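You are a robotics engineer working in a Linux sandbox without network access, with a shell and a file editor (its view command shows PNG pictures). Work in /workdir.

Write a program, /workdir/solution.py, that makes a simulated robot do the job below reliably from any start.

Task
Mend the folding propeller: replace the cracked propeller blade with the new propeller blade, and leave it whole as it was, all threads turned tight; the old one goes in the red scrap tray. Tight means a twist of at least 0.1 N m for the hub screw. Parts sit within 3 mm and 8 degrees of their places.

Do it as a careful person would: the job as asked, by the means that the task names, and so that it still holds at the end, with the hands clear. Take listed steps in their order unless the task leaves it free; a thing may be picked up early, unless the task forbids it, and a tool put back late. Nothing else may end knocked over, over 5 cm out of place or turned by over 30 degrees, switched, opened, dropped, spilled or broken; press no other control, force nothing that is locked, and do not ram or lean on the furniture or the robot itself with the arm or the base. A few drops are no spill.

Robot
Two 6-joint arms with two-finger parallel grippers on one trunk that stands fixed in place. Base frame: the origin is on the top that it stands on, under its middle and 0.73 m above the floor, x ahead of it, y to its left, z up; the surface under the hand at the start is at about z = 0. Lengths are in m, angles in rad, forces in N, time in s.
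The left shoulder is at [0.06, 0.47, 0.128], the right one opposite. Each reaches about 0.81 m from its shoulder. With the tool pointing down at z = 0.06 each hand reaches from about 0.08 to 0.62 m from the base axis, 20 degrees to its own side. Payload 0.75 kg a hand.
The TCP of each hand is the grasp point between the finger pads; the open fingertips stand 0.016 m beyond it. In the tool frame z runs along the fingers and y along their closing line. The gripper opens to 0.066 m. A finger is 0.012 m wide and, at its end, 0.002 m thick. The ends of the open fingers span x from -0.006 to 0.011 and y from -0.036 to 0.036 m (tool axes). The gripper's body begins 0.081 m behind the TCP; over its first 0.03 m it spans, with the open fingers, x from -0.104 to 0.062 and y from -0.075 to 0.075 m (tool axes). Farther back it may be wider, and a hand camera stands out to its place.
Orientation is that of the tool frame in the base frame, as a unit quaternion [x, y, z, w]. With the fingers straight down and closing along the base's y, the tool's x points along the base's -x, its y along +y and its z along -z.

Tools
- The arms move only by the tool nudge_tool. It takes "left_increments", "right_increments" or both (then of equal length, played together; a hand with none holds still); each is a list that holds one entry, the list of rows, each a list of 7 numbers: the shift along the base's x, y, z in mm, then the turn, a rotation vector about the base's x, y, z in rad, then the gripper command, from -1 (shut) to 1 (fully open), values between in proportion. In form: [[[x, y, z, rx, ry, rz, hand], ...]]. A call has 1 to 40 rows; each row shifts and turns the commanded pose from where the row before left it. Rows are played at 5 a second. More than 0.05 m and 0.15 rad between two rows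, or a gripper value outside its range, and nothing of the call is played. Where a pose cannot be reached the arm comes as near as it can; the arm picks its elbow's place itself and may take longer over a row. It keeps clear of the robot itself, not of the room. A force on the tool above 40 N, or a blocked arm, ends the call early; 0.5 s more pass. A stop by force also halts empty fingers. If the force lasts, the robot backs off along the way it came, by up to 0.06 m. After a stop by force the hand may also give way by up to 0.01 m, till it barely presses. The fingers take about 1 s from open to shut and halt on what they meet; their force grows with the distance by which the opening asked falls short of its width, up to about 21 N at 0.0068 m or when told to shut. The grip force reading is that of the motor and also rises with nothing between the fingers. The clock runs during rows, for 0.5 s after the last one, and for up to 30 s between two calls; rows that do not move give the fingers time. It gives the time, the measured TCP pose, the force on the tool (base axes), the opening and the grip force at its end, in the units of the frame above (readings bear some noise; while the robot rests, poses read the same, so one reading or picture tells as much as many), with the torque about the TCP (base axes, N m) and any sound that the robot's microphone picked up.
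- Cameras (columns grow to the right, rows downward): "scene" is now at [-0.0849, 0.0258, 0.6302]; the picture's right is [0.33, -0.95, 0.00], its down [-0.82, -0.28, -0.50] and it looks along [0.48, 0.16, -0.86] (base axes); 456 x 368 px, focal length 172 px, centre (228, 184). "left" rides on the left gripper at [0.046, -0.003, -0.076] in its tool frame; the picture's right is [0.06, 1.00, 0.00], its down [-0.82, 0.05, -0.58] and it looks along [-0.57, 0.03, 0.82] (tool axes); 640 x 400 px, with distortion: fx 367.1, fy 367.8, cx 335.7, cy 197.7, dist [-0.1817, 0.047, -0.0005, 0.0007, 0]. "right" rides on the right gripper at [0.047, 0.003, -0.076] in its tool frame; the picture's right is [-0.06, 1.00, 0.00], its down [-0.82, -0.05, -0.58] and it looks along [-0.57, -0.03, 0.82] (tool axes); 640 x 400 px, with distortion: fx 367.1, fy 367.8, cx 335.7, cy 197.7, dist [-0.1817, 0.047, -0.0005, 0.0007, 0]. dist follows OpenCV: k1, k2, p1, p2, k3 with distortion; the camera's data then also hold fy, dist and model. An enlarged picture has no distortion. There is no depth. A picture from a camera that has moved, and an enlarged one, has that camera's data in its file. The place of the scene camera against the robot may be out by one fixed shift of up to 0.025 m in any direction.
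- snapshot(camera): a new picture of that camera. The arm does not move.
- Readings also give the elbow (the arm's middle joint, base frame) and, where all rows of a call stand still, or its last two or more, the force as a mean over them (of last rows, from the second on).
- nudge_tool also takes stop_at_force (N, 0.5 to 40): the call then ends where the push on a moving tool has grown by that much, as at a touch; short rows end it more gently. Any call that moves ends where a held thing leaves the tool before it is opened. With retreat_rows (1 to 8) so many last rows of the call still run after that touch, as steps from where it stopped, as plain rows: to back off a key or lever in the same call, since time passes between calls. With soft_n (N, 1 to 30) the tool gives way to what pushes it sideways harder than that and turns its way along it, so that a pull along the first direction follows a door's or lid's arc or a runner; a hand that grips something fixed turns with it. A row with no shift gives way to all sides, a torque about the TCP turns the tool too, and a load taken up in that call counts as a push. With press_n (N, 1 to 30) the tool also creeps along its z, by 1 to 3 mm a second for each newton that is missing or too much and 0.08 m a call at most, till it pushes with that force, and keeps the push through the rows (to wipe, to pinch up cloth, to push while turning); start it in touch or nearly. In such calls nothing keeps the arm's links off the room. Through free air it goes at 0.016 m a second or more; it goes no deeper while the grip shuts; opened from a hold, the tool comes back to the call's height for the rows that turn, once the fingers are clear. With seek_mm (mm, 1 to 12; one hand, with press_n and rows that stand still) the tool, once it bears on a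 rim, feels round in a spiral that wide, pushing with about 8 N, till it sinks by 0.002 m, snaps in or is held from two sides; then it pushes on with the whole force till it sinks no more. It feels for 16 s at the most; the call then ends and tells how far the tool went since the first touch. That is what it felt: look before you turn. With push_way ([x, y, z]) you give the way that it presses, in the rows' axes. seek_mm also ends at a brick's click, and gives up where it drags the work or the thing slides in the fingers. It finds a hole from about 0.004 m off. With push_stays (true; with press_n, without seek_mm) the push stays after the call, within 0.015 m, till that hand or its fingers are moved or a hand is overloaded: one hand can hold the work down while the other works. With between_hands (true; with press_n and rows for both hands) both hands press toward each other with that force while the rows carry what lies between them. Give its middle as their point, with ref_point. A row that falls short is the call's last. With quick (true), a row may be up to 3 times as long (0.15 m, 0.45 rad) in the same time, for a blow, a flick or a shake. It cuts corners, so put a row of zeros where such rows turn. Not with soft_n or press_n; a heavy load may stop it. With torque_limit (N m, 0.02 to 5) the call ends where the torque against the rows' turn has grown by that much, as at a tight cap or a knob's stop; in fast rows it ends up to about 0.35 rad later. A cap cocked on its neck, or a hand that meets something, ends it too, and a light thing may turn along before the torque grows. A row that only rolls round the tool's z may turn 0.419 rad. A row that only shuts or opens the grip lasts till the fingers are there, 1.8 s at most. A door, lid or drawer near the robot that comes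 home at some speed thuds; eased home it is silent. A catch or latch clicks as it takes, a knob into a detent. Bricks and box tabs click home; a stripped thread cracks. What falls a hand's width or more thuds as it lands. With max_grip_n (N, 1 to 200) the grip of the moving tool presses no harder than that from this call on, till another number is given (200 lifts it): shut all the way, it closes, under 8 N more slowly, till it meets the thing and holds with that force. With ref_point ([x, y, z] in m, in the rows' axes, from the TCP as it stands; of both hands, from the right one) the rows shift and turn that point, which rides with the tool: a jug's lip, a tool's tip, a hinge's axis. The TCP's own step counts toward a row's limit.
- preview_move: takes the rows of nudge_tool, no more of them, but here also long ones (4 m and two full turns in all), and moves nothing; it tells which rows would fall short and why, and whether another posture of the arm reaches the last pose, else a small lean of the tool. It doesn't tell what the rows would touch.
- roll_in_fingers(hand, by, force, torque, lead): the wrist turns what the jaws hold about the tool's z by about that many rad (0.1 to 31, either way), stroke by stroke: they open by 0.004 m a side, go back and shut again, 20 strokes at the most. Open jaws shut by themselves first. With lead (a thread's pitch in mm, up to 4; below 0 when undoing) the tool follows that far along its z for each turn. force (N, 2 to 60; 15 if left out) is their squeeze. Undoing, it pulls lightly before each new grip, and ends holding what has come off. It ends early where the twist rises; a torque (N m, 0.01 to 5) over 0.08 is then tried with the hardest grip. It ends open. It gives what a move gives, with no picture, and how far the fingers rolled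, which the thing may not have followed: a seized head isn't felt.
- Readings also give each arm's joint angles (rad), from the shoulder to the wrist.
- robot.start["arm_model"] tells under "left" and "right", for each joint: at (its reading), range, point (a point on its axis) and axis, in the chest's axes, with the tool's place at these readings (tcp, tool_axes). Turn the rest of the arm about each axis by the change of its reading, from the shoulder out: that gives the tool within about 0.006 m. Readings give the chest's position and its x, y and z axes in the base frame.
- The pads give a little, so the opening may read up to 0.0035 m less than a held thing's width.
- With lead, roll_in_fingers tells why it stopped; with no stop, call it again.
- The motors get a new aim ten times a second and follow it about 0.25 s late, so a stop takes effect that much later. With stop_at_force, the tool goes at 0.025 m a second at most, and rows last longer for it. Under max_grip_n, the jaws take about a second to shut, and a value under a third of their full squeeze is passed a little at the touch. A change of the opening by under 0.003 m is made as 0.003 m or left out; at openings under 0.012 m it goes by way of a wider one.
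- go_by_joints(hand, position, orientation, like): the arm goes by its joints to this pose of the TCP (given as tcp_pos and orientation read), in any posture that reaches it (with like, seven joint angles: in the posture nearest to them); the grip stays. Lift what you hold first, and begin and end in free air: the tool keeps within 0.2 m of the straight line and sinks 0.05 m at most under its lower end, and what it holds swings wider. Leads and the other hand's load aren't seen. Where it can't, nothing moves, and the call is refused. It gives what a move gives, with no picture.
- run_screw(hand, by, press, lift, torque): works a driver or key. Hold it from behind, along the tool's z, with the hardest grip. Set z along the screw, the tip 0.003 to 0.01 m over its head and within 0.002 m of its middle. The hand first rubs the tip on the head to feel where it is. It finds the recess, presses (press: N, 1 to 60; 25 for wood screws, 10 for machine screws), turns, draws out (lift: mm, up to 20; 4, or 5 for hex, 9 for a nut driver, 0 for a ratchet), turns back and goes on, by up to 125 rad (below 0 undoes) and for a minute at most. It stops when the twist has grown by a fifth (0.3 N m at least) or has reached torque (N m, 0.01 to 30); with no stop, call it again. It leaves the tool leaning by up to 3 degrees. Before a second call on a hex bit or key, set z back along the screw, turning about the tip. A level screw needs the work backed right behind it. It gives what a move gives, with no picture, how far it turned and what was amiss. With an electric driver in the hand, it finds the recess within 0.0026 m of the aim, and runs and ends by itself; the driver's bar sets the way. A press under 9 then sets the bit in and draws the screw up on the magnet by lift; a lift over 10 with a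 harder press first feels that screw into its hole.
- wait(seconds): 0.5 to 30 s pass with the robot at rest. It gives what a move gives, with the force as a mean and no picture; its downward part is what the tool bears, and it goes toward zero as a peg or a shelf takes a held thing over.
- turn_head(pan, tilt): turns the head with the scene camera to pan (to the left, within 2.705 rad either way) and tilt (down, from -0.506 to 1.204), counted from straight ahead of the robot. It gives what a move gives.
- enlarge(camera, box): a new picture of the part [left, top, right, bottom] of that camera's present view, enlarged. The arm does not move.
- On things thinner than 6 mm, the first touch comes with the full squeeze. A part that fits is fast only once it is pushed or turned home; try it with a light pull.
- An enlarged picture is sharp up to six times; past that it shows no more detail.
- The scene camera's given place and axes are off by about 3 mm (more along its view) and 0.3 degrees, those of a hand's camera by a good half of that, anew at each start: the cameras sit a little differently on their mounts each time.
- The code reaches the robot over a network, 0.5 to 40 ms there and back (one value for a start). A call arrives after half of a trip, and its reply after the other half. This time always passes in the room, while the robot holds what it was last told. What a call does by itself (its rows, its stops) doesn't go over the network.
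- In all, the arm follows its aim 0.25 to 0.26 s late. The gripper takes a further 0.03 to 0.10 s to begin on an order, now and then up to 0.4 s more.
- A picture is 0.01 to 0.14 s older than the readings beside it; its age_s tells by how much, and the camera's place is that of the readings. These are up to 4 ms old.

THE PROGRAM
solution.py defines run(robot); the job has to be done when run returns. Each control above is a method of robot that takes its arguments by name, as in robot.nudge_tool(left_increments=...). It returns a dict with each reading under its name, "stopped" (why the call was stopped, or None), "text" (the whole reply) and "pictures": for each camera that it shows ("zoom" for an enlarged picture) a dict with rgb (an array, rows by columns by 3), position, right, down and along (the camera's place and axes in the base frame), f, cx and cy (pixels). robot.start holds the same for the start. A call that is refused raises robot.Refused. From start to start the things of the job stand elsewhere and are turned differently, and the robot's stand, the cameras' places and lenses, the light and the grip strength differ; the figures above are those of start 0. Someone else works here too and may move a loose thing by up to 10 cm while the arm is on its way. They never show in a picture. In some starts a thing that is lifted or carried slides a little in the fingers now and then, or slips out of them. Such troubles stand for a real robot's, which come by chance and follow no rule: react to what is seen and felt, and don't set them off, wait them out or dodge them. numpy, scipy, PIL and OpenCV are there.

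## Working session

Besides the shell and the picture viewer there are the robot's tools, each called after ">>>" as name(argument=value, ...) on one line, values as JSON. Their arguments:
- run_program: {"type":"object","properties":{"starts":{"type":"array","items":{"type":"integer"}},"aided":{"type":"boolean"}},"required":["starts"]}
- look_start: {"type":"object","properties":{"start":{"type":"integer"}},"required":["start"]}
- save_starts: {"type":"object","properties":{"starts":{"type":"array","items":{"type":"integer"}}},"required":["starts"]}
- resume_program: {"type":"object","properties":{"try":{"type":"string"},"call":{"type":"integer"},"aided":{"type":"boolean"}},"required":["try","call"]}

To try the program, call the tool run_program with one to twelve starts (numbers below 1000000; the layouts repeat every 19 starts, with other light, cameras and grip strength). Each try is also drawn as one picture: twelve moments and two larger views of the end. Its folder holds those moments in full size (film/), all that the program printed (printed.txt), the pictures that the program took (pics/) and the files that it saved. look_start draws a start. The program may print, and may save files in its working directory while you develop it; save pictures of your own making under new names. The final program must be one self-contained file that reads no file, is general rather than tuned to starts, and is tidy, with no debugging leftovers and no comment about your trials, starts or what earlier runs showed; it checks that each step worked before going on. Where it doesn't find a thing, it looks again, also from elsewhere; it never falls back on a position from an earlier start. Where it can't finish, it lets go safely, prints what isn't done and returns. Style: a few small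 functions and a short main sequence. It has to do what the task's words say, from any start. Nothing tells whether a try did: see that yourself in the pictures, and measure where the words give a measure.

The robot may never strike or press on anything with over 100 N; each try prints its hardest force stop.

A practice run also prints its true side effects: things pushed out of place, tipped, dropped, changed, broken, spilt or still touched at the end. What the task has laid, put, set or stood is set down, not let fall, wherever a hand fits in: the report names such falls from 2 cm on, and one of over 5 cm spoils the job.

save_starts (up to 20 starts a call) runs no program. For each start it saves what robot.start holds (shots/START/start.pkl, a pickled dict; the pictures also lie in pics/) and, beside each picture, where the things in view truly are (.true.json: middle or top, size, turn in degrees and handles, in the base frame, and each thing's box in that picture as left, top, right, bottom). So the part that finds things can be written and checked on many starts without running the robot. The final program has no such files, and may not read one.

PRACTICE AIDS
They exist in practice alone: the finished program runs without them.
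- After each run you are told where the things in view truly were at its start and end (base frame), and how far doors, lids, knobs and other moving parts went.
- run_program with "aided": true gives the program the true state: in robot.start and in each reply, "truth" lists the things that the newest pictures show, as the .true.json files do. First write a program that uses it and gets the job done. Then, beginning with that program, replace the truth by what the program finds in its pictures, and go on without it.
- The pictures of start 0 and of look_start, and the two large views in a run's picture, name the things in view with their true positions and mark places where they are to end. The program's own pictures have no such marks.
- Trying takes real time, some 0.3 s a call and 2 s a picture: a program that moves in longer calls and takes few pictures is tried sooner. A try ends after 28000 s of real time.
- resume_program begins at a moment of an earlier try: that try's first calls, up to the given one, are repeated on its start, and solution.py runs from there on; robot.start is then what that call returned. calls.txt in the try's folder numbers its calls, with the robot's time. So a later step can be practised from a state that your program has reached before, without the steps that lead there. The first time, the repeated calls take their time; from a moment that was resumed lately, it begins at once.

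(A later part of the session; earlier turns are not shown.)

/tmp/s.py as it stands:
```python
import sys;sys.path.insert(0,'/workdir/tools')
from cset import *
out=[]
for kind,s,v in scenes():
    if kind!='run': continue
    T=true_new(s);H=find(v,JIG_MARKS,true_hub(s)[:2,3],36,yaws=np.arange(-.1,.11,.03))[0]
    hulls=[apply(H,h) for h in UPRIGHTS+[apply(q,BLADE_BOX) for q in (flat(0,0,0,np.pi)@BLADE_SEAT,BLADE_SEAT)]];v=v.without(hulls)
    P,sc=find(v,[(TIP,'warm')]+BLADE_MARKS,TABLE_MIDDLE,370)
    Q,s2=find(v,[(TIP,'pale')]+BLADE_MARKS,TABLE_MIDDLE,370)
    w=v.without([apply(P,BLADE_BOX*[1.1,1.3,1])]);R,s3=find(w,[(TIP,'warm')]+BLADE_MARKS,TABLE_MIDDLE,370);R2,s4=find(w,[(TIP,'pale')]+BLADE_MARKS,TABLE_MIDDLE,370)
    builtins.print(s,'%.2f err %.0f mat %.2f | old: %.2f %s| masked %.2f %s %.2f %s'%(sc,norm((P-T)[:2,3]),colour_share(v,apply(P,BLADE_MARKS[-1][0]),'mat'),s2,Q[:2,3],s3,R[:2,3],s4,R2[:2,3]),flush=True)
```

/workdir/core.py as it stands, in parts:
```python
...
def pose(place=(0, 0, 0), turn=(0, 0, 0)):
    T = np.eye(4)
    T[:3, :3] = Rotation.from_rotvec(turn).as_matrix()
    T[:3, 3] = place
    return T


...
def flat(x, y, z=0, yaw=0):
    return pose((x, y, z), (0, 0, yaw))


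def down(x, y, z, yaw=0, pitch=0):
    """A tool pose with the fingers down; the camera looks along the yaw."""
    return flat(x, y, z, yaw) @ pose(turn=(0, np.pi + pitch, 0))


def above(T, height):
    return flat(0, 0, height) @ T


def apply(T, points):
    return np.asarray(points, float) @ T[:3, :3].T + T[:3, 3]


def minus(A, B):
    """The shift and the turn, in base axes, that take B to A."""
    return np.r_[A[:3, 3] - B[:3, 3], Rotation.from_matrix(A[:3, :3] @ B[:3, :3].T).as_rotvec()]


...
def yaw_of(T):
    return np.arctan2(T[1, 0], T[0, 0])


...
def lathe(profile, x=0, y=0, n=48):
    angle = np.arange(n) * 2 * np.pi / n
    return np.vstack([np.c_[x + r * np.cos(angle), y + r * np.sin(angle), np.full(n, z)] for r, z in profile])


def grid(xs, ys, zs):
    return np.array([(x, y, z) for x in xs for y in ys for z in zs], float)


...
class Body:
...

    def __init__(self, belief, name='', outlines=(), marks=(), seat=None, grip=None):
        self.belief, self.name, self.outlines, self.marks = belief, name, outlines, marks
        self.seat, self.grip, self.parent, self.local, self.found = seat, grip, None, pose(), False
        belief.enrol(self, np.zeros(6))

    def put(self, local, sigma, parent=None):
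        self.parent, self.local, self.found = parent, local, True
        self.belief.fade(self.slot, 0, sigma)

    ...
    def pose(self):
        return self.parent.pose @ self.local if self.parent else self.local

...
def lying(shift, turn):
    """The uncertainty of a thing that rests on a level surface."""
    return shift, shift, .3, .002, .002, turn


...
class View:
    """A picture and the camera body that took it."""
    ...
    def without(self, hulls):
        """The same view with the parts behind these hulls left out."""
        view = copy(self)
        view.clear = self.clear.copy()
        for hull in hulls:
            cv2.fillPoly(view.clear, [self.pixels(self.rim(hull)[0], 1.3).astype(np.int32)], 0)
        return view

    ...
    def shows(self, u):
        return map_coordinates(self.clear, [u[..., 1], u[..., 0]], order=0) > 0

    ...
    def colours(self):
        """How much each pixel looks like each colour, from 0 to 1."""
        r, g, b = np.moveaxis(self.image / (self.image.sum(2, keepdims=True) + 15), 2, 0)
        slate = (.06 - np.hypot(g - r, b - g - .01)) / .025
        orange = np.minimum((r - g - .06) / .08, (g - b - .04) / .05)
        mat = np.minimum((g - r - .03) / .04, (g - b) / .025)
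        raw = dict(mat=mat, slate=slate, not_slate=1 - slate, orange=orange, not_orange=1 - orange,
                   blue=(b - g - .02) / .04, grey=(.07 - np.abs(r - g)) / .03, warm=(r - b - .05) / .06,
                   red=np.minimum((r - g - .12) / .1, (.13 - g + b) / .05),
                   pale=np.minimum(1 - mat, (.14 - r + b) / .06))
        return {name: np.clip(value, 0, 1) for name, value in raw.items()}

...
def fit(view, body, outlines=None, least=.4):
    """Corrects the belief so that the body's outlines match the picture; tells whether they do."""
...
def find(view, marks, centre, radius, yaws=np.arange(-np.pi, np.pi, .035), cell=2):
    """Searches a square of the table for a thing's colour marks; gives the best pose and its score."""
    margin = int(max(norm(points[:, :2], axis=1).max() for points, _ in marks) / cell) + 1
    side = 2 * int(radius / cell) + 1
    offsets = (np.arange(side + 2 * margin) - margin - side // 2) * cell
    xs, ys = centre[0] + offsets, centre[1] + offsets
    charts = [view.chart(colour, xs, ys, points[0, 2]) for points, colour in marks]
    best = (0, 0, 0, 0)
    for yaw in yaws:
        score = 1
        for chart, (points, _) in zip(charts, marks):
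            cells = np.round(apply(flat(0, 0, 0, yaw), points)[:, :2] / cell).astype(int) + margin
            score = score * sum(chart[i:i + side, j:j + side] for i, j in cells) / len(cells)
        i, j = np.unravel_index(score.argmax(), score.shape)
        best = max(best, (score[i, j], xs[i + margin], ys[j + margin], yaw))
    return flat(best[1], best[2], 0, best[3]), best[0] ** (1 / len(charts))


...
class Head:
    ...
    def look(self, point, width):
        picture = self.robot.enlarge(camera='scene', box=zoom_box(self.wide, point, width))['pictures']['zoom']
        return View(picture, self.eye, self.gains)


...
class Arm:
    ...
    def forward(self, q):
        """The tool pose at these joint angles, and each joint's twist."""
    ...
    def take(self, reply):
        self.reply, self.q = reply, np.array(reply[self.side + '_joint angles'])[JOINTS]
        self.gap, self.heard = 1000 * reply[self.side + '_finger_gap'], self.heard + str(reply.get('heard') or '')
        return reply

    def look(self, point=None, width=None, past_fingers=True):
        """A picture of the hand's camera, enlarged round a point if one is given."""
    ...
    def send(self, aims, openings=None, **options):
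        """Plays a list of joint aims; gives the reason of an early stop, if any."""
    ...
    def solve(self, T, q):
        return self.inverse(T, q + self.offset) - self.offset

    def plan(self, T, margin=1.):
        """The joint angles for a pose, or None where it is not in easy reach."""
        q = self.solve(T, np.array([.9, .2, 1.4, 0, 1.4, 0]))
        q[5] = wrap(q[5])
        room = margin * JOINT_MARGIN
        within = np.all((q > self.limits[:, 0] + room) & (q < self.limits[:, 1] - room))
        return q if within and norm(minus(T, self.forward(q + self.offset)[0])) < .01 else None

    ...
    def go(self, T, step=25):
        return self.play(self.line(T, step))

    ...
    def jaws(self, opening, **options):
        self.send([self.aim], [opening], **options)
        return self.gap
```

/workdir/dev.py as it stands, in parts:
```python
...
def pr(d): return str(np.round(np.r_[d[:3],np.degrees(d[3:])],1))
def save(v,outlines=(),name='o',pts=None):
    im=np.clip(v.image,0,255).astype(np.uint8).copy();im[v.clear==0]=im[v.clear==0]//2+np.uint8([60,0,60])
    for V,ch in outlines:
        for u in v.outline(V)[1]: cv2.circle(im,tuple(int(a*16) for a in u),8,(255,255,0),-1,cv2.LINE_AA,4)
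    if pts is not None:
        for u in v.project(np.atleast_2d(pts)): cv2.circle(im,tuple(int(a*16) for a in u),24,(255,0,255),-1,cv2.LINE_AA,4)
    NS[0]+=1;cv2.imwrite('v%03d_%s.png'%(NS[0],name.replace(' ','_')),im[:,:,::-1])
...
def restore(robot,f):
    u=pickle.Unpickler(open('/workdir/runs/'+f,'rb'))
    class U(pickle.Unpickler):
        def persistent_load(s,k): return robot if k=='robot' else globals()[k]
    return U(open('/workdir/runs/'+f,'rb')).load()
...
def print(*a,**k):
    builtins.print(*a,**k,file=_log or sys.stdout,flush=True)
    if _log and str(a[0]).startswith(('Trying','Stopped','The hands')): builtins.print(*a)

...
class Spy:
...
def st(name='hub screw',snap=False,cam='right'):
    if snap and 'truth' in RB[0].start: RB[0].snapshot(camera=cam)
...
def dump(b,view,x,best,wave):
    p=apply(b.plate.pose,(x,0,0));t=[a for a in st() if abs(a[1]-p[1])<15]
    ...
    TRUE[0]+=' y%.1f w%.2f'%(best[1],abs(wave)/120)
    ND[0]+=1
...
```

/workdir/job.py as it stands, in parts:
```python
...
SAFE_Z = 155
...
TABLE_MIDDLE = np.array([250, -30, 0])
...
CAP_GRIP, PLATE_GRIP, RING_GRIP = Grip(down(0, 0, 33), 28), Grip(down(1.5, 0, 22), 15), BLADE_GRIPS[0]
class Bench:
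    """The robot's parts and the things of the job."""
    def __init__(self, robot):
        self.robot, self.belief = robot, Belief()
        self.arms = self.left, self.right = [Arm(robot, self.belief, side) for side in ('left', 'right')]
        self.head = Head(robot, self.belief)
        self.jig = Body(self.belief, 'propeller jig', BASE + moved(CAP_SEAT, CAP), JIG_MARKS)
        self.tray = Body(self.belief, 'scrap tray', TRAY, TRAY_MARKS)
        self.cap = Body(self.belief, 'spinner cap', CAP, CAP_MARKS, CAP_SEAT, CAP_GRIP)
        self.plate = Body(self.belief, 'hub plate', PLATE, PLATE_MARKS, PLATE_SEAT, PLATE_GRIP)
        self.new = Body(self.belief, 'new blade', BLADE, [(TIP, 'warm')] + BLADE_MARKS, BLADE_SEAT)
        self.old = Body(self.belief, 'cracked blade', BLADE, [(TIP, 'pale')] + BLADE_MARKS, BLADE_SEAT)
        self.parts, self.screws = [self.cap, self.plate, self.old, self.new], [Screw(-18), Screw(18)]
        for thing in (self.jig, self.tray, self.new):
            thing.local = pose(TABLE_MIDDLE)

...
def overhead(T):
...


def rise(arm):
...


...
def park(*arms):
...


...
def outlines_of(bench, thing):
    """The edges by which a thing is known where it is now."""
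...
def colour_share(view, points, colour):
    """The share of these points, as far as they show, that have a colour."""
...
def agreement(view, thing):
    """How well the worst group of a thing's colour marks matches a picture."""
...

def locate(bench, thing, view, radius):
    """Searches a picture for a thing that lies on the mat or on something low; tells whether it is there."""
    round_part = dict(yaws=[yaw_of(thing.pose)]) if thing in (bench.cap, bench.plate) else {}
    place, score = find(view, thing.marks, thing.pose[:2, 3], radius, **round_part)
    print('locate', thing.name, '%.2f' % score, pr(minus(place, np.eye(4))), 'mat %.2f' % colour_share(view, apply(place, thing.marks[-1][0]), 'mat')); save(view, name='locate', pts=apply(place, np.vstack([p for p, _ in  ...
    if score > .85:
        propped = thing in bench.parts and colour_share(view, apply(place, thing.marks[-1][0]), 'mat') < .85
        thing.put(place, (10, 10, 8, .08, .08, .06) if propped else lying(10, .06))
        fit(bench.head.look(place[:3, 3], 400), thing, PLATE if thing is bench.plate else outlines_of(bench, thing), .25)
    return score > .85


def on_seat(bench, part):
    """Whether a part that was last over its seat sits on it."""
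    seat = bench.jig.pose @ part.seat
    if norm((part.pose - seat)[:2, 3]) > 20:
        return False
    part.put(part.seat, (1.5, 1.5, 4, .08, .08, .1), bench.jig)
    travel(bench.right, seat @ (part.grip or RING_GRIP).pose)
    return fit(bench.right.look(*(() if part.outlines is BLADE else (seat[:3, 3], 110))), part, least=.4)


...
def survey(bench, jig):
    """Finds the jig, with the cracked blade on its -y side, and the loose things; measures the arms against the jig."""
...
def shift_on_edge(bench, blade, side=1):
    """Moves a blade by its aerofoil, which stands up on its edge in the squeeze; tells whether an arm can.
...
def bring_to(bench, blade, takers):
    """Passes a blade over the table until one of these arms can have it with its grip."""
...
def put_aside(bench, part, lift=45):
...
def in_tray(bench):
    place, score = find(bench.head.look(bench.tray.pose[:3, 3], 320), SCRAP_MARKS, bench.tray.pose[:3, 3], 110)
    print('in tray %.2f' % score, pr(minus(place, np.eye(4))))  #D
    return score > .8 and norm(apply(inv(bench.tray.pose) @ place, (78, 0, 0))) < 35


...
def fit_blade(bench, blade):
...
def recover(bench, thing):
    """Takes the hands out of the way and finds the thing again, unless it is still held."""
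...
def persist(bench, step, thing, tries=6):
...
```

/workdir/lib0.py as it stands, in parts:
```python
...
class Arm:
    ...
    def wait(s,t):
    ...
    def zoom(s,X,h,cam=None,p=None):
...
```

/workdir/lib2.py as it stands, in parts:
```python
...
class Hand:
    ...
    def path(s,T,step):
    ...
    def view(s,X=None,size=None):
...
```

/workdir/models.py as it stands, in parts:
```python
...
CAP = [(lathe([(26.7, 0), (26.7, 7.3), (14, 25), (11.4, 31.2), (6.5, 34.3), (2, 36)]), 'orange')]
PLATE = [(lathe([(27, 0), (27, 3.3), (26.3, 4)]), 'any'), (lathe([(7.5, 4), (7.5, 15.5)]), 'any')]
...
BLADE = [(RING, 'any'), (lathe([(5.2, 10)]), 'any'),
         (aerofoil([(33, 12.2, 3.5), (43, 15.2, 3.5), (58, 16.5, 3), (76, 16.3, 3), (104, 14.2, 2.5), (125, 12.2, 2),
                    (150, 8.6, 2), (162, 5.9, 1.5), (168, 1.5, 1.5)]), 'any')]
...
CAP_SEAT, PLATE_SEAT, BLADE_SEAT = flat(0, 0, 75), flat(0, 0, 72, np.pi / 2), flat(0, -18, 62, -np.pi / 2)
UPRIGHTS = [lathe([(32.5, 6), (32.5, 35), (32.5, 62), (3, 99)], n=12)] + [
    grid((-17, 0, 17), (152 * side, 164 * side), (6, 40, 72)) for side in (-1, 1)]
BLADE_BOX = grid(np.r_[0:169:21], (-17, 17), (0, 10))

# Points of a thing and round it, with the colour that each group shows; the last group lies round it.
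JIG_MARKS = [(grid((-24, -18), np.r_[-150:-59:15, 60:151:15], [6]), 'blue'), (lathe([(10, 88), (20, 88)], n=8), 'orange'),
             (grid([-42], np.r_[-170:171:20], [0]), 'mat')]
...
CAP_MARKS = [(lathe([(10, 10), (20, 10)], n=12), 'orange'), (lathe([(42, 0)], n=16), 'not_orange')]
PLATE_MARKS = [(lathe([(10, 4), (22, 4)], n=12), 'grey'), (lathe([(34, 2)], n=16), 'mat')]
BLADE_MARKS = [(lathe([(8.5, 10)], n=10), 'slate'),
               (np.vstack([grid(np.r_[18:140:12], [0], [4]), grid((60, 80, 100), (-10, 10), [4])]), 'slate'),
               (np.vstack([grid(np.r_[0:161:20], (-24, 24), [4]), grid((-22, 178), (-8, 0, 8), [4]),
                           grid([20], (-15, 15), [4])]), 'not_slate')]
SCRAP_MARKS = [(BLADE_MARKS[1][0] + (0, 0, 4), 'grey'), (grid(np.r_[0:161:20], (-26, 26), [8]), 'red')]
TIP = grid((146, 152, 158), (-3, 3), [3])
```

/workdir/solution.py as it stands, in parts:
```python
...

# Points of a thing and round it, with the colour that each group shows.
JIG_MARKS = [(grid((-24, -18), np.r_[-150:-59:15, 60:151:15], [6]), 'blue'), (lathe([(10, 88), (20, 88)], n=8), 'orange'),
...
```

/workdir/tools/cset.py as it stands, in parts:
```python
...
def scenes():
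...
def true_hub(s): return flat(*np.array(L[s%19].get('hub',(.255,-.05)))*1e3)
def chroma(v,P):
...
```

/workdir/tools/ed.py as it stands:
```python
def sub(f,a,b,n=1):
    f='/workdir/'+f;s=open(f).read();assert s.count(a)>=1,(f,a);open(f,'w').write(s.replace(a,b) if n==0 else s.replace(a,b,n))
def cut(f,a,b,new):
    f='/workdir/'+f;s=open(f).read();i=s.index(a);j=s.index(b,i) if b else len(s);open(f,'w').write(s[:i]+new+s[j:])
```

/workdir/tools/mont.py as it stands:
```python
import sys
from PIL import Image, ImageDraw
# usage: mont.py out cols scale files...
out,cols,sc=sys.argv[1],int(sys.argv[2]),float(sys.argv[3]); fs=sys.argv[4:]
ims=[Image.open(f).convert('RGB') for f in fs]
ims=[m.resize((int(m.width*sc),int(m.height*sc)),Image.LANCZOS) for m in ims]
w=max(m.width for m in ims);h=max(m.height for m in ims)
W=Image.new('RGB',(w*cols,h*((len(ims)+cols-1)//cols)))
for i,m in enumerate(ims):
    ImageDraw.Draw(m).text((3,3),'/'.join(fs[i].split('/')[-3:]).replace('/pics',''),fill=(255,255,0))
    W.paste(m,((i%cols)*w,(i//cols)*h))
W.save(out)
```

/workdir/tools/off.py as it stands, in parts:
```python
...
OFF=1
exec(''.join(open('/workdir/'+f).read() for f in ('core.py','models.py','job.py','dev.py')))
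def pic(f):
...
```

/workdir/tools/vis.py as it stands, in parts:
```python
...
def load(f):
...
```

View /tmp/a.png

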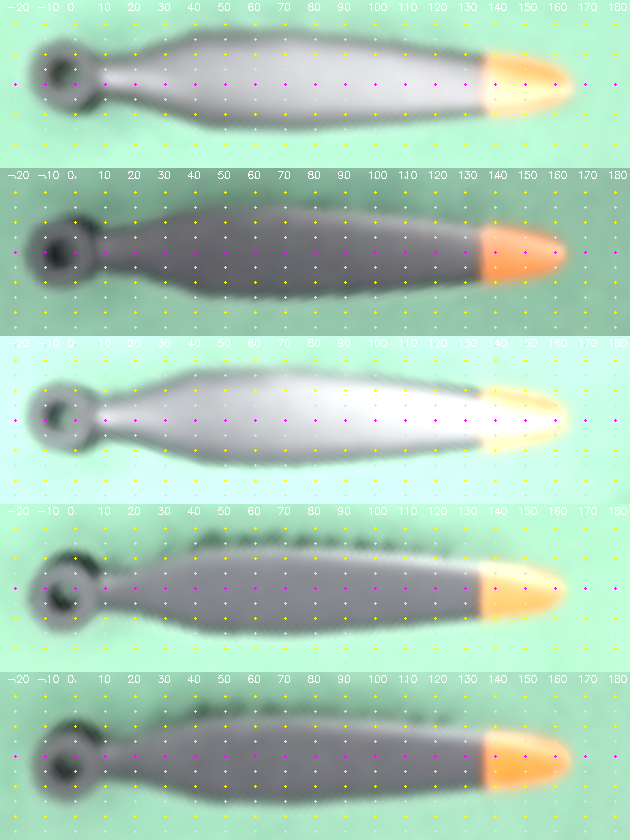

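```bash
cd /workdir/tools && cat > /tmp/e1.py <<'EOF'
import sys;sys.path.insert(0,'/workdir/tools')
from ed import *
cut('core.py',"        raw = dict(mat=mat","        return {name: np.clip(value",
"""        raw = dict(mat=mat, slate=slate, not_slate=1 - slate, orange=orange, not_orange=1 - orange,
                   blue=(b - g - .02) / .04, grey=(.07 - np.abs(r - g)) / .03,
                   red=np.minimum((r - g - .12) / .1, (.13 - g + b) / .05),
                   rather_warm=np.maximum((r - b - .04) / .06, .7), rather_pale=np.maximum((.13 - r + b) / .06, .7))
""")
cut('models.py',"BLADE_MARKS","SCRAP_MARKS","""BLADE_MARKS = [(lathe([(8.5, 10)], n=10), 'slate'),
               (np.vstack([grid(np.r_[18:131:14], [0], [4]), grid((60, 80, 100), (-10, 10), [4])]), 'slate')] + [
    (np.array([(-22, 6, 4), (22, 16, 4), (150, 18, 4), (178, 4, 4), *grid(np.r_[0:141:20], [24], [4])]) * (1, side, 1), 'not_slate')
    for side in (-1, 1)]
""")
sub('models.py',"with the colour that each group shows; the last group lies round it.","with the colour that each group shows.")
sub('job.py',"[(TIP, 'warm')] + BLADE_MARKS","BLADE_MARKS + [(TIP, 'rather_warm')]")
sub('job.py',"[(TIP, 'pale')] + BLADE_MARKS","BLADE_MARKS + [(TIP, 'rather_pale')]")
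cut('job.py',"def locate(","def on_seat",'''def propped(view, part):
    """Whether a loose part may rest on something else than the bare mat."""
    return colour_share(view, apply(part.pose, np.vstack([p for p, colour in part.marks if 'not_' in colour])), 'mat') < .85


def locate(bench, thing, view, radius):
    """Searches a picture for a thing that lies on the mat or on something low; tells whether it is there."""
    twins = [apply(blade.pose, BLADE_BOX) for blade in (bench.old, bench.new) if blade.found and blade is not thing]
    round_part = dict(yaws=[yaw_of(thing.pose)]) if thing in (bench.cap, bench.plate) else {}
    place, score = find(view.without(twins * (thing.outlines is BLADE)), thing.marks, thing.pose[:2, 3], radius, **round_part)
    print('locate', thing.name, '%.2f' % score, pr(minus(place, np.eye(4)))); save(view, name='locate', pts=apply(place, np.vstack([p for p, _ in thing.marks])))  #D
    if score > .82:
        thing.put(place, lying(10, .06))
        if thing in bench.parts and propped(view, thing):
            print('propped')  #D
            thing.put(above(place, 5), (10, 10, 7, .06, .08, .06))
        fit(bench.head.look(place[:3, 3], 400), thing, PLATE if thing is bench.plate else outlines_of(bench, thing), .25)
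    return score > .82


''')
sub('models.py',"(lathe([(34, 2)], n=16), 'mat')]","(lathe([(34, 2)], n=16), 'not_slate')]")
sub('models.py',"(lathe([(10, 4), (22, 4)], n=12), 'grey')","(lathe([(10, 4), (22, 4)], n=12), 'slate')")
EOF
python3 /tmp/e1.py && sed -i "s/\[(TIP,'warm')\]/[(TIP,'rather_warm')]/g; s/\[(TIP,'pale')\]/[(TIP,'rather_pale')]/g; s/colour_share(v,apply(P,BLADE_MARKS\[-1\]\[0\]),'mat')/colour_share(v,apply(P,BLADE_MARKS[-1][0]),'mat')/" /tmp/s.py && python3 /tmp/s.py; cat > /tmp/s3.py <<'EOF'
import sys;sys.path.insert(0,'/workdir/tools')
from cset import *
for d in sorted(glob.glob('/workdir/runs/08[46]_start*')):
    if not os.path.exists(d+'/fit_blade.pkl'):continue
    b=restore(None,d.split('runs/')[1]+'/fit_blade.pkl')
    z=[f for f in sorted(glob.glob(d+'/pics/*zoom.png')) if json.load(open(f[:-4]+'.json'))['position'][2]>.45]
    f0=json.load(open(z[0][:-4]+'.json'))['f'];z=[f for f in z if abs(json.load(open(f[:-4]+'.json'))['f']/f0-1)<.1]
    v=View(pic(z[-1]),b.head.eye,b.head.gains);c,q=chroma(v,apply(b.plate.pose,PLATE_MARKS[0][0]))
    builtins.print(d[-11:],b.plate.pose[:2,3].round(),'g-r %.3f b-g %.3f'%(np.median(q[:,1]-q[:,0]),np.median(q[:,2]-q[:,1])),np.median(c,0).round(),'plate %.2f cap %.2f'%(find(v,PLATE_MARKS,b.plate.pose[:2,3],30,[0])[1],find(v,CAP_MARKS,b.cap.pose[:2,3],30,[0])[1]),
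     'false %.2f %.2f'%(find(v.without([apply(b.plate.pose,PLATE[0][0])]),PLATE_MARKS,b.jig.pose[:2,3],250,[0])[1],find(v.without([apply(b.cap.pose,CAP[0][0])]),CAP_MARKS,b.jig.pose[:2,3],250,[0])[1]))
EOF
python3 /tmp/s3.py
```

```text
0 1.00 err 18 mat 1.00 | old: 0.98 [154.  38.]| masked 0.80 [612. 200.] 0.84 [ 150. -254.]
1 0.98 err 5 mat 1.00 | old: 0.97 [166.  26.]| masked 0.82 [  30. -366.] 0.88 [  30. -366.]
15 1.00 err 8 mat 1.00 | old: 0.98 [142.  36.]| masked 0.81 [  32. -366.] 0.87 [  32. -366.]
3 1.00 err 14 mat 1.00 | old: 0.98 [160. 184.]| masked 0.78 [  86. -228.] 0.84 [  86. -228.]
4 1.00 err 5 mat 1.00 | old: 0.97 [ 194. -112.]| masked 0.82 [  28. -366.] 0.88 [  28. -366.]
9 1.00 err 8 mat 1.00 | old: 0.98 [170.  -8.]| masked 0.82 [  24. -364.] 0.88 [  24. -364.]
21 0.98 err 10 mat 1.00 | old: 0.97 [140.  80.]| masked 0.78 [  42. -376.] 0.84 [  42. -376.]
22 0.99 err 10 mat 1.00 | old: 0.98 [160. 206.]| masked 0.82 [  28. -360.] 0.88 [  28. -360.]
24 1.00 err 16 mat 1.00 | old: 0.95 [-16. 110.]| masked 0.82 [  16. -364.] 0.88 [  16. -364.]
25 1.00 err 12 mat 1.00 | old: 0.99 [108.  50.]| masked 0.82 [  24. -358.] 0.88 [  24. -358.]
26 0.96 err 23 mat 1.00 | old: 0.98 [120.   4.]| masked 0.77 [618. 138.] 0.82 [ 436. -190.]
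27 1.00 err 12 mat 1.00 | old: 0.96 [240.  24.]| masked 0.83 [ 126. -390.] 0.88 [  38. -376.]
28 1.00 err 10 mat 1.00 | old: 0.99 [180. -22.]| masked 0.79 [  54. -252.] 0.85 [  54. -252.]
29 1.00 err 15 mat 1.00 | old: 0.96 [226. 230.]| masked 0.80 [584. 122.] 0.84 [  12. -370.]
10 1.00 err 10 mat 1.00 | old: 0.95 [248. 228.]| masked 0.82 [  40. -370.] 0.88 [  40. -370.]
13 0.99 err 14 mat 1.00 | old: 0.95 [336. 188.]| masked 0.76 [602.  26.] 0.82 [ 466. -164.]
18 1.00 err 13 mat 1.00 | old: 0.97 [144. 174.]| masked 0.86 [ 104. -396.] 0.85 [  86. -378.]
32 1.00 err 16 mat 1.00 | old: 0.96 [358. 180.]| masked 0.77 [ 546. -256.] 0.82 [ 272. -362.]
37 0.99 err 3 mat 1.00 | old: 0.97 [150. 182.]| masked 0.86 [ 100. -388.] 0.88 [  28. -372.]
43 1.00 err 13 mat 1.00 | old: 0.98 [110. 166.]| masked 0.82 [  38. -372.] 0.88 [  38. -372.]
5 1.00 err 8 mat 1.00 | old: 0.96 [  2. 110.]| masked 0.80 [604. 172.] 0.85 [ 170. -178.]
/084_start0 [ 440. -460.] g-r -0.003 b-g -0.004 [97. 97. 94.] plate 1.00 cap 1.00 false 0.84 0.63
/084_start1 [ 442. -460.] g-r 0.006 b-g -0.010 [118. 121. 117.] plate 0.99 cap 0.99 false 0.81 0.52
084_start15 [ 439. -460.] g-r 0.008 b-g -0.012 [131. 137. 133.] plate 0.98 cap 1.00 false 0.83 0.71
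/084_start3 [ 441. -451.] g-r 0.006 b-g -0.009 [123. 127. 123.] plate 1.00 cap 1.00 false 0.84 0.73
/084_start4 [ 500. -420.] g-r 0.004 b-g -0.013 [127. 129. 124.] plate 0.99 cap 0.99 false 0.81 0.58
086_start22 [ 440. -431.] g-r 0.006 b-g -0.005 [ 99. 103. 100.] plate 1.00 cap 1.00 false 0.83 0.74
086_start24 [ 419. -451.] g-r -0.004 b-g -0.006 [ 98. 100.  99.] plate 1.00 cap 1.00 false 0.86 0.63
086_start25 [ 441. -429.] g-r -0.008 b-g -0.007 [103. 103.  99.] plate 1.00 cap 1.00 false 0.79 0.71
086_start26 [ 439. -461.] g-r 0.008 b-g -0.009 [108. 113. 108.] plate 0.99 cap 1.00 false 0.84 0.39
086_start27 [ 272. -169.] g-r -0.001 b-g -0.001 [133. 133. 131.] plate 1.00 cap 1.00 false 0.82 0.59
086_start28 [ 420. -460.] g-r -0.004 b-g -0.003 [91. 88. 88.] plate 1.00 cap 1.00 false 0.83 0.72
086_start29 [ 441. -461.] g-r 0.001 b-g -0.005 [92. 95. 92.] plate 0.98 cap 1.00 false 0.84 0.72
```

```bash
cd /workdir/tools && cat > /tmp/e1.py <<'EOF'
import sys;sys.path.insert(0,'/workdir/tools')
from ed import *
cut('core.py',"        r, g, b = np.moveaxis(self.image /","        return {name: np.clip(value",
"""        level = self.image.sum(2)
        r, g, b = np.moveaxis(self.image, 2, 0) / (level + 15)
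        slate = (.06 - np.hypot(g - r, b - g - .01)) / .025
        orange = np.minimum((r - g - .06) / .08, (g - b - .04) / .05)
        mat = np.clip(np.minimum((g - r - .03) / .04, (g - b) / .025), .01, 1)
        tone = level * cv2.blur(mat, (101, 101)) / cv2.blur(level * mat + .01, (101, 101))
        raw = dict(mat=mat, slate=slate, not_slate=1 - slate, orange=orange, not_orange=1 - orange,
                   blue=(b - g - .02) / .04, grey=(.07 - np.abs(r - g)) / .03,
                   red=np.minimum((r - g - .12) / .1, (.13 - g + b) / .05),
                   mid_tone=np.minimum((tone - .38) / .1, (1.5 - tone) / .2),
                   rather_warm=np.maximum((r - b - .04) / .06, .7), rather_pale=np.maximum((.13 - r + b) / .06, .7))
""")
sub('core.py',"marks=(), seat=None, grip=None):\n        self.belief, self.name, self.outlines, self.marks = belief, name, outlines, marks","marks=(), seat=None, grip=None, hints=()):\n        self.belief, self.name, self.outlines, self.marks, self.hints = belief, name, outlines, marks, hints")
sub('job.py',"BLADE_MARKS + [(TIP, 'rather_warm')], BLADE_SEAT","BLADE_MARKS, BLADE_SEAT, hints=NEW_HINTS")
sub('job.py',"BLADE_MARKS + [(TIP, 'rather_pale')], BLADE_SEAT","BLADE_MARKS, BLADE_SEAT, hints=OLD_HINTS")
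cut('models.py',"TIP = grid",None,"""NEW_HINTS, OLD_HINTS = [[(BLADE_MARKS[1][0], 'mid_tone'), (grid((146, 152, 158), (-3, 3), [3]), tip)]
                        for tip in ('rather_warm', 'rather_pale')]
""")
sub('models.py',"(lathe([(34, 2)], n=16), 'not_slate')]","(lathe([(34, 2)], n=16), 'mat')]")
sub('models.py',"(lathe([(10, 4), (22, 4)], n=12), 'slate')","(lathe([(10, 4), (22, 4)], n=12), 'grey')")
sub('job.py',"thing.marks, thing.pose[:2, 3], radius","[*thing.marks, *thing.hints], thing.pose[:2, 3], radius")
sub('job.py',"if thing in bench.parts and propped(view, thing):","if thing.seat is not None and propped(view, thing):")
sub('job.py',"for p, colour in part.marks if 'not_' in colour]","for p, _ in part.marks[len(part.marks) // 2:]]")
EOF
python3 /tmp/e1.py && sed -i "s/\[(TIP,'rather_warm')\]/NEW_HINTS/g; s/\[(TIP,'rather_pale')\]/OLD_HINTS/g" /tmp/s.py && python3 /tmp/s.py;python3 /tmp/s3.py | cut -c1-12,60-
```

```text
0 1.00 err 18 mat 1.00 | old: 0.99 [154.  38.]| masked 0.81 [ 150. -254.] 0.86 [ 150. -254.]
1 0.98 err 5 mat 1.00 | old: 0.97 [166.  26.]| masked 0.81 [ 136. -398.] 0.83 [ 168. -300.]
15 1.00 err 8 mat 1.00 | old: 0.98 [142.  36.]| masked 0.79 [550.  10.] 0.84 [ 156. -262.]
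3 1.00 err 14 mat 1.00 | old: 0.98 [156. 180.]| masked 0.80 [  88. -224.] 0.85 [  88. -224.]
4 1.00 err 5 mat 1.00 | old: 0.98 [ 194. -112.]| masked 0.79 [608.  -8.] 0.80 [548. -32.]
9 1.00 err 8 mat 1.00 | old: 0.98 [170.  -8.]| masked 0.81 [  50. -232.] 0.86 [  50. -232.]
21 0.98 err 10 mat 1.00 | old: 0.98 [140.  80.]| masked 0.79 [596.  42.] 0.81 [536.  16.]
22 1.00 err 10 mat 1.00 | old: 0.99 [156. 200.]| masked 0.79 [  86. -202.] 0.83 [  86. -202.]
24 1.00 err 16 mat 1.00 | old: 0.96 [-16. 110.]| masked 0.81 [ 156. -186.] 0.86 [ 156. -186.]
25 1.00 err 12 mat 1.00 | old: 0.99 [108.  50.]| masked 0.82 [ 118. -400.] 0.86 [ 142. -312.]
26 0.96 err 23 mat 1.00 | old: 0.98 [120.   4.]| masked 0.79 [614. 150.] 0.83 [ 124. -294.]
27 1.00 err 12 mat 1.00 | old: 0.97 [240.  24.]| masked 0.85 [ 126. -390.] 0.86 [ 152. -310.]
28 1.00 err 10 mat 1.00 | old: 0.99 [180. -22.]| masked 0.82 [  54. -252.] 0.87 [  54. -252.]
29 1.00 err 15 mat 1.00 | old: 0.96 [226. 230.]| masked 0.80 [ 156. -302.] 0.85 [ 156. -302.]
10 1.00 err 10 mat 1.00 | old: 0.96 [248. 228.]| masked 0.81 [ 180. -304.] 0.86 [ 180. -304.]
13 0.99 err 14 mat 1.00 | old: 0.96 [336. 188.]| masked 0.78 [600.  28.] 0.81 [ 258. -358.]
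18 1.00 err 13 mat 1.00 | old: 0.97 [144. 174.]| masked 0.86 [ 108. -392.] 0.85 [  90. -378.]
32 1.00 err 16 mat 1.00 | old: 0.97 [358. 182.]| masked 0.79 [ 274. -366.] 0.84 [ 274. -366.]
37 0.99 err 3 mat 1.00 | old: 0.97 [150. 182.]| masked 0.85 [ 102. -388.] 0.85 [ 120. -296.]
43 1.00 err 13 mat 1.00 | old: 0.98 [110. 166.]| masked 0.82 [ 180. -196.] 0.87 [ 180. -196.]
5 1.00 err 8 mat 1.00 | old: 0.97 [  2. 110.]| masked 0.82 [ 170. -178.] 0.87 [ 170. -178.]
/084_start0 .] plate 1.00 cap 1.00 false 0.85 0.63
/084_start1 17.] plate 1.00 cap 0.99 false 0.84 0.52
084_start15 33.] plate 1.00 cap 1.00 false 0.84 0.71
/084_start3 23.] plate 1.00 cap 1.00 false 0.85 0.73
/084_start4 24.] plate 1.00 cap 0.99 false 0.84 0.58
086_start22 00.] plate 0.99 cap 1.00 false 0.85 0.74
086_start24  99.] plate 1.00 cap 1.00 false 0.84 0.63
086_start25  99.] plate 1.00 cap 1.00 false 0.78 0.71
086_start26 08.] plate 0.99 cap 1.00 false 0.84 0.39
086_start27 131.] plate 1.00 cap 1.00 false 0.84 0.59
086_start28 .] plate 1.00 cap 1.00 false 0.85 0.72
086_start29 ] plate 0.99 cap 1.00 false 0.84 0.72
```

```bash
cd /workdir/tools && cat > /tmp/e1.py <<'EOF'
import sys;sys.path.insert(0,'/workdir/tools')
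from ed import *
sub('core.py',"best[0] ** (1 / len(charts))","best[0]")
sub('core.py',"        raw = dict(mat=mat, slate=slate, not_slate=1 - slate,","        mid_tone = np.minimum((tone - .42) / .1, (1.4 - tone) / .2)\n        raw = dict(mat=mat, slate=slate, mid_tone=mid_tone, not_slate=1 - np.minimum(slate, mid_tone),\n                  ")
sub('core.py',"                   mid_tone=np.minimum((tone - .38) / .1, (1.5 - tone) / .2),\n","")
cut('models.py',"CAP_MARKS","BLADE_MARKS","""CAP_MARKS = [(lathe([(r, z)], n=12), colour) for r, z, colour in ((10, 20, 'orange'), (20, 10, 'orange'), (42, 0, 'not_orange'))]
PLATE_MARKS = [(lathe([(r, 4)], n=12), 'grey') for r in (10, 22)] + [(arc, 'mat') for arc in np.split(lathe([(34, 2)], n=16), 4)]
""")
sub('job.py',"score > .82","score > .55",0)
sub('job.py',"score > .8 and","score > .64 and")
sub('job.py',"for p, _ in part.marks[len(part.marks) // 2:]]","for p, _ in part.marks[2:]]")
EOF
python3 /tmp/e1.py && cat > /tmp/s4.py <<'EOF'
import sys;sys.path.insert(0,'/workdir/tools')
from cset import *
def groups(v,P,marks): return np.round([colour_share(v,apply(P,p),c) for p,c in marks],2)
M=BLADE_MARKS+OLD_HINTS
for kind,s,v in scenes():
    if kind!='run': break
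    if s not in(0,43,5,26,18,28):continue
    H=find(v,JIG_MARKS,true_hub(s)[:2,3],36,yaws=np.arange(-.1,.11,.03))[0]
    v=v.without([apply(H,h) for h in UPRIGHTS+[apply(q,BLADE_BOX) for q in (flat(0,0,0,np.pi)@BLADE_SEAT,BLADE_SEAT)]])
    P,sc=find(v,BLADE_MARKS+NEW_HINTS,TABLE_MIDDLE,370);w=v.without([apply(P,BLADE_BOX)]);R,s3=find(w,M,TABLE_MIDDLE,370)
    builtins.print(s,'%.2f'%sc,groups(v,P,BLADE_MARKS+NEW_HINTS),'%.2f'%s3,R[:2,3],groups(w,R,M))
d='/workdir/runs/086_start21';b=restore(None,'086_start21/end.pkl')
z=[f for f in sorted(glob.glob(d+'/pics/*zoom.png')) if json.load(open(f[:-4]+'.json'))['position'][2]>.45]
f0=json.load(open(z[0][:-4]+'.json'))['f'];z=[f for f in z if abs(json.load(open(f[:-4]+'.json'))['f']/f0-1)<.1]
v=View(pic(z[-1]),b.head.eye,b.head.gains).without([apply(b.jig.pose,h) for h in UPRIGHTS+[apply(flat(0,0,0,np.pi)@BLADE_SEAT,BLADE_BOX)]]+[apply(b.new.pose,BLADE_BOX)])
P,sc=find(v,M,TABLE_MIDDLE,370);builtins.print(sc,apply(P,(78,0,0)),np.degrees(yaw_of(P)),groups(v,P,M))
os.chdir('/tmp');save(v,name='x',pts=apply(P,np.vstack([p for p,_ in M])))
EOF
python3 /tmp/s4.py; python3 /tmp/s3.py | cut -c1-12,60-; python3 mont.py /tmp/a.png 1 2 /tmp/v001_x.png
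```

```text
0 1.00 [1. 1. 1. 1. 1. 1.] 0.74 [536.  82.] [1.   1.   0.92 0.95 0.84 1.  ]
26 0.81 [0.96 1.   1.   1.   1.   0.84] 0.66 [546.  12.] [1.   1.   0.83 0.93 0.86 1.  ]
28 1.00 [1. 1. 1. 1. 1. 1.] 0.76 [450.  36.] [1.   1.   0.97 0.94 0.83 1.  ]
18 0.98 [0.97 1.   1.   1.   1.   1.  ] 0.75 [522.  32.] [1.   0.89 0.91 0.96 0.94 1.  ]
43 1.00 [1. 1. 1. 1. 1. 1.] 0.70 [524.  44.] [1.   1.   0.93 0.96 0.78 1.  ]
5 1.00 [1. 1. 1. 1. 1. 1.] 0.73 [520.  60.] [1.   1.   0.92 0.91 0.84 1.  ]
0.99207515 [ 407.493 -170.129    0.   ] -19.571817363368844 [1.   1.   1.   1.   0.98 1.  ]
/084_start0 .] plate 0.99 cap 0.99 false 0.30 0.15
/084_start1 14.] plate 0.98 cap 0.99 false 0.34 0.10
084_start15 27.] plate 0.99 cap 0.99 false 0.33 0.25
/084_start3 21.] plate 0.98 cap 1.00 false 0.31 0.25
/084_start4 20.] plate 1.00 cap 0.99 false 0.26 0.13
086_start22 ] plate 0.97 cap 1.00 false 0.30 0.25
086_start24 .] plate 0.99 cap 1.00 false 0.33 0.15
086_start25 100.] plate 0.99 cap 1.00 false 0.19 0.28
086_start26 11.] plate 0.97 cap 0.99 false 0.31 0.09
086_start27 126.] plate 1.00 cap 1.00 false 0.28 0.14
086_start28 .] plate 1.00 cap 1.00 false 0.31 0.21
086_start29 ] plate 0.93 cap 1.00 false 0.34 0.29
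```

View /tmp/a.png

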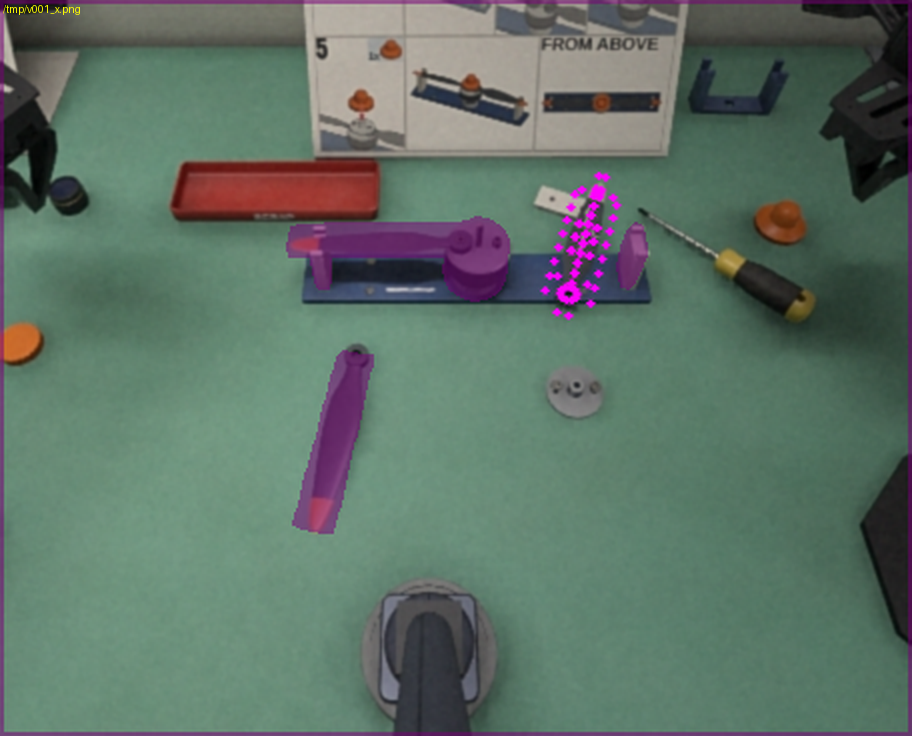

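```bash
cd /workdir/tools && cat > /tmp/e1.py <<'EOF'
import sys;sys.path.insert(0,'/workdir/tools')
from ed import *
cut('core.py',"        slate = (.06","        return {name: np.clip(value",
"""        mat = np.clip(np.minimum((g - r - .03) / .04, (g - b) / .025), .01, 1)
        slate = np.clip((.06 - np.hypot(g - r, b - g - .01)) / .025, 0, 1)
        orange = np.minimum((r - g - .06) / .08, (g - b - .04) / .05)
        tone = level * cv2.blur(mat, (101, 101)) / cv2.blur(level * mat + .01, (101, 101))
        mid_tone = np.clip(np.minimum((tone - .42) / .1, (1.4 - tone) / .2), 0, 1)
        raw = dict(mat=mat, slate=slate, mid_tone=mid_tone, not_slate=1 - slate * (1 + mid_tone) / 2,
                   orange=orange, not_orange=1 - orange, red=np.minimum((r - g - .12) / .1, (.13 - g + b) / .05),
                   blue=(b - g - .02) / .04, grey=(.07 - np.abs(r - g)) / .03,
                   rather_warm=np.maximum((r - b - .04) / .06, .7), rather_pale=np.maximum((.13 - r + b) / .06, .7))
""")
EOF
python3 /tmp/e1.py && python3 /tmp/s4.py; cd .. && cat > e.py <<'EOF'
def bt(name='blade',cam='scene'):
    near=[q for q in st(name,True,cam) if not(q[2]==67 and q[4]==0) and not(q[2]==94 and q[4]==0)];return near[:1]
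_sight=sight
def sight(b,arm,t,point=None,width=None,least=.25):
    view=arm.look(point,width);before=t.pose;ok=fit(view,t,outlines_of(b,t),least) and (bool(t.parent) or agreement(view,t)>.5)
    if t is b.new and not t.parent and width:
        v=dict(view.__dict__);v['eye']=view.eye.pose;v.pop('channels',0);v.pop('colours',0);v['image']=np.clip(v['image'],0,255).astype(np.uint8);ND[0]+=1
        tr=[q for q in st('blade') if q[2]<55]
        pickle.dump(dict(view=v,pose=t.pose,truth=tr),open('f%03d.pkl'%ND[0],'wb'));print('CLOSE',ok,'est',apply(t.pose,(78,0,5)).round(),pr(minus(t.pose,flat(0,0,0,yaw_of(t.pose))))[-22:],tr)
    return ok
def drop(b,t,rng,name):
    arm=b.right
    if t is b.new: bring_to(b,t,[(arm,RING_GRIP)])
    take(b,arm,t,RING_GRIP if t is b.new else t.grip);rise(arm)
    T=overhead(b.jig.pose@t.seat@t.grip.pose);q=arm.plan(T,.3);share=rng.uniform(.1,.72)
    n=14;qs=[]
    for between in np.linspace(arm.q,q,n+1)[1:int(n*share)+3]:
        there=arm.forward(between+arm.offset)[0];qs.append(arm.solve(above(there,SAFE_Z-there[2,3]),between)+arm.sag)
    arm.send(qs,[0]*(len(qs)-2)+[t.grip.width+6]*2);arm.take(b.robot.wait(seconds=1.5))
    print('DROP',name,'%.2f'%share,t.pose[:3,3].round(),bt(name));arm.jaws(0)
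def main(robot):
    robot=Spy(robot);b=Bench(robot);survey(b,b.jig);t=b.new
    rng=np.random.default_rng(int(abs(robot.start['left_tcp_pos'][0])*1e4));now=lambda:robot.wait(seconds=.5)['time_s']
    persist(b,lambda b,t:bring_to(b,t,[(b.right,RING_GRIP)]),t);print('BROUGHT',bt(),now())
    for k in range(9):
        if now()>520: break
        try:
            if k%3==2:
                shift_on_edge(b,t,-1);print('TURNED',bt());continue
            persist(b,lambda b,t:drop(b,t,rng,'blade'),t)
            recover(b,t);print('FOUND',apply(t.pose,(78,0,5)).round(),np.degrees(yaw_of(t.pose)).round())
            if k%3==1 or norm(t.pose[:2,3]-b.jig.pose[:2,3])<90: persist(b,lambda b,t:put_aside(b,t,25),t);print('ASIDE',bt())
        except Failure as f: print('FAILED',f);break
    try:
        t=b.cap;persist(b,remove_cap,t)
        for k in range(3):
            persist(b,lambda b,t:drop(b,t,rng,'spinner'),t)
            recover(b,t);print('FOUND',t.pose[:3,3].round())
            persist(b,put_aside,t,3);print('ASIDE',bt('spinner'))
    except Failure as f: print('FAILED',f)
    arm=b.left;park(*b.arms);arm.go(down(200,250,200));r=robot.nudge_tool(left_increments=[[[-30,-20,0,0,0,0,1]]*6]);print({k:v for k,v in r.items() if 'right' not in k})
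EOF
./mk
```

```text
0 1.00 [1. 1. 1. 1. 1. 1.] 0.41 [518.  92.] [1.   0.93 0.57 0.86 0.9  1.  ]
26 0.81 [0.96 1.   1.   1.   1.   0.84] 0.40 [538.  42.] [1.   0.87 0.51 0.9  0.98 1.  ]
28 1.00 [1. 1. 1. 1. 1. 1.] 0.43 [448.  48.] [1.   0.93 0.55 0.9  0.94 1.  ]
18 0.98 [0.97 1.   1.   1.   1.   1.  ] 0.42 [512.  12.] [1.   1.   0.59 0.92 0.77 1.  ]
43 1.00 [1. 1. 1. 1. 1. 1.] 0.40 [ 180. -196.] [1.   0.46 1.   1.   0.89 1.  ]
5 1.00 [1. 1. 1. 1. 1. 1.] 0.41 [508.  60.] [1.   1.   0.59 0.89 0.78 1.  ]
0.95116633 [ 407.493 -170.129    0.   ] -19.571817363368844 [1.   1.   1.   0.96 0.98 1.  ]
```

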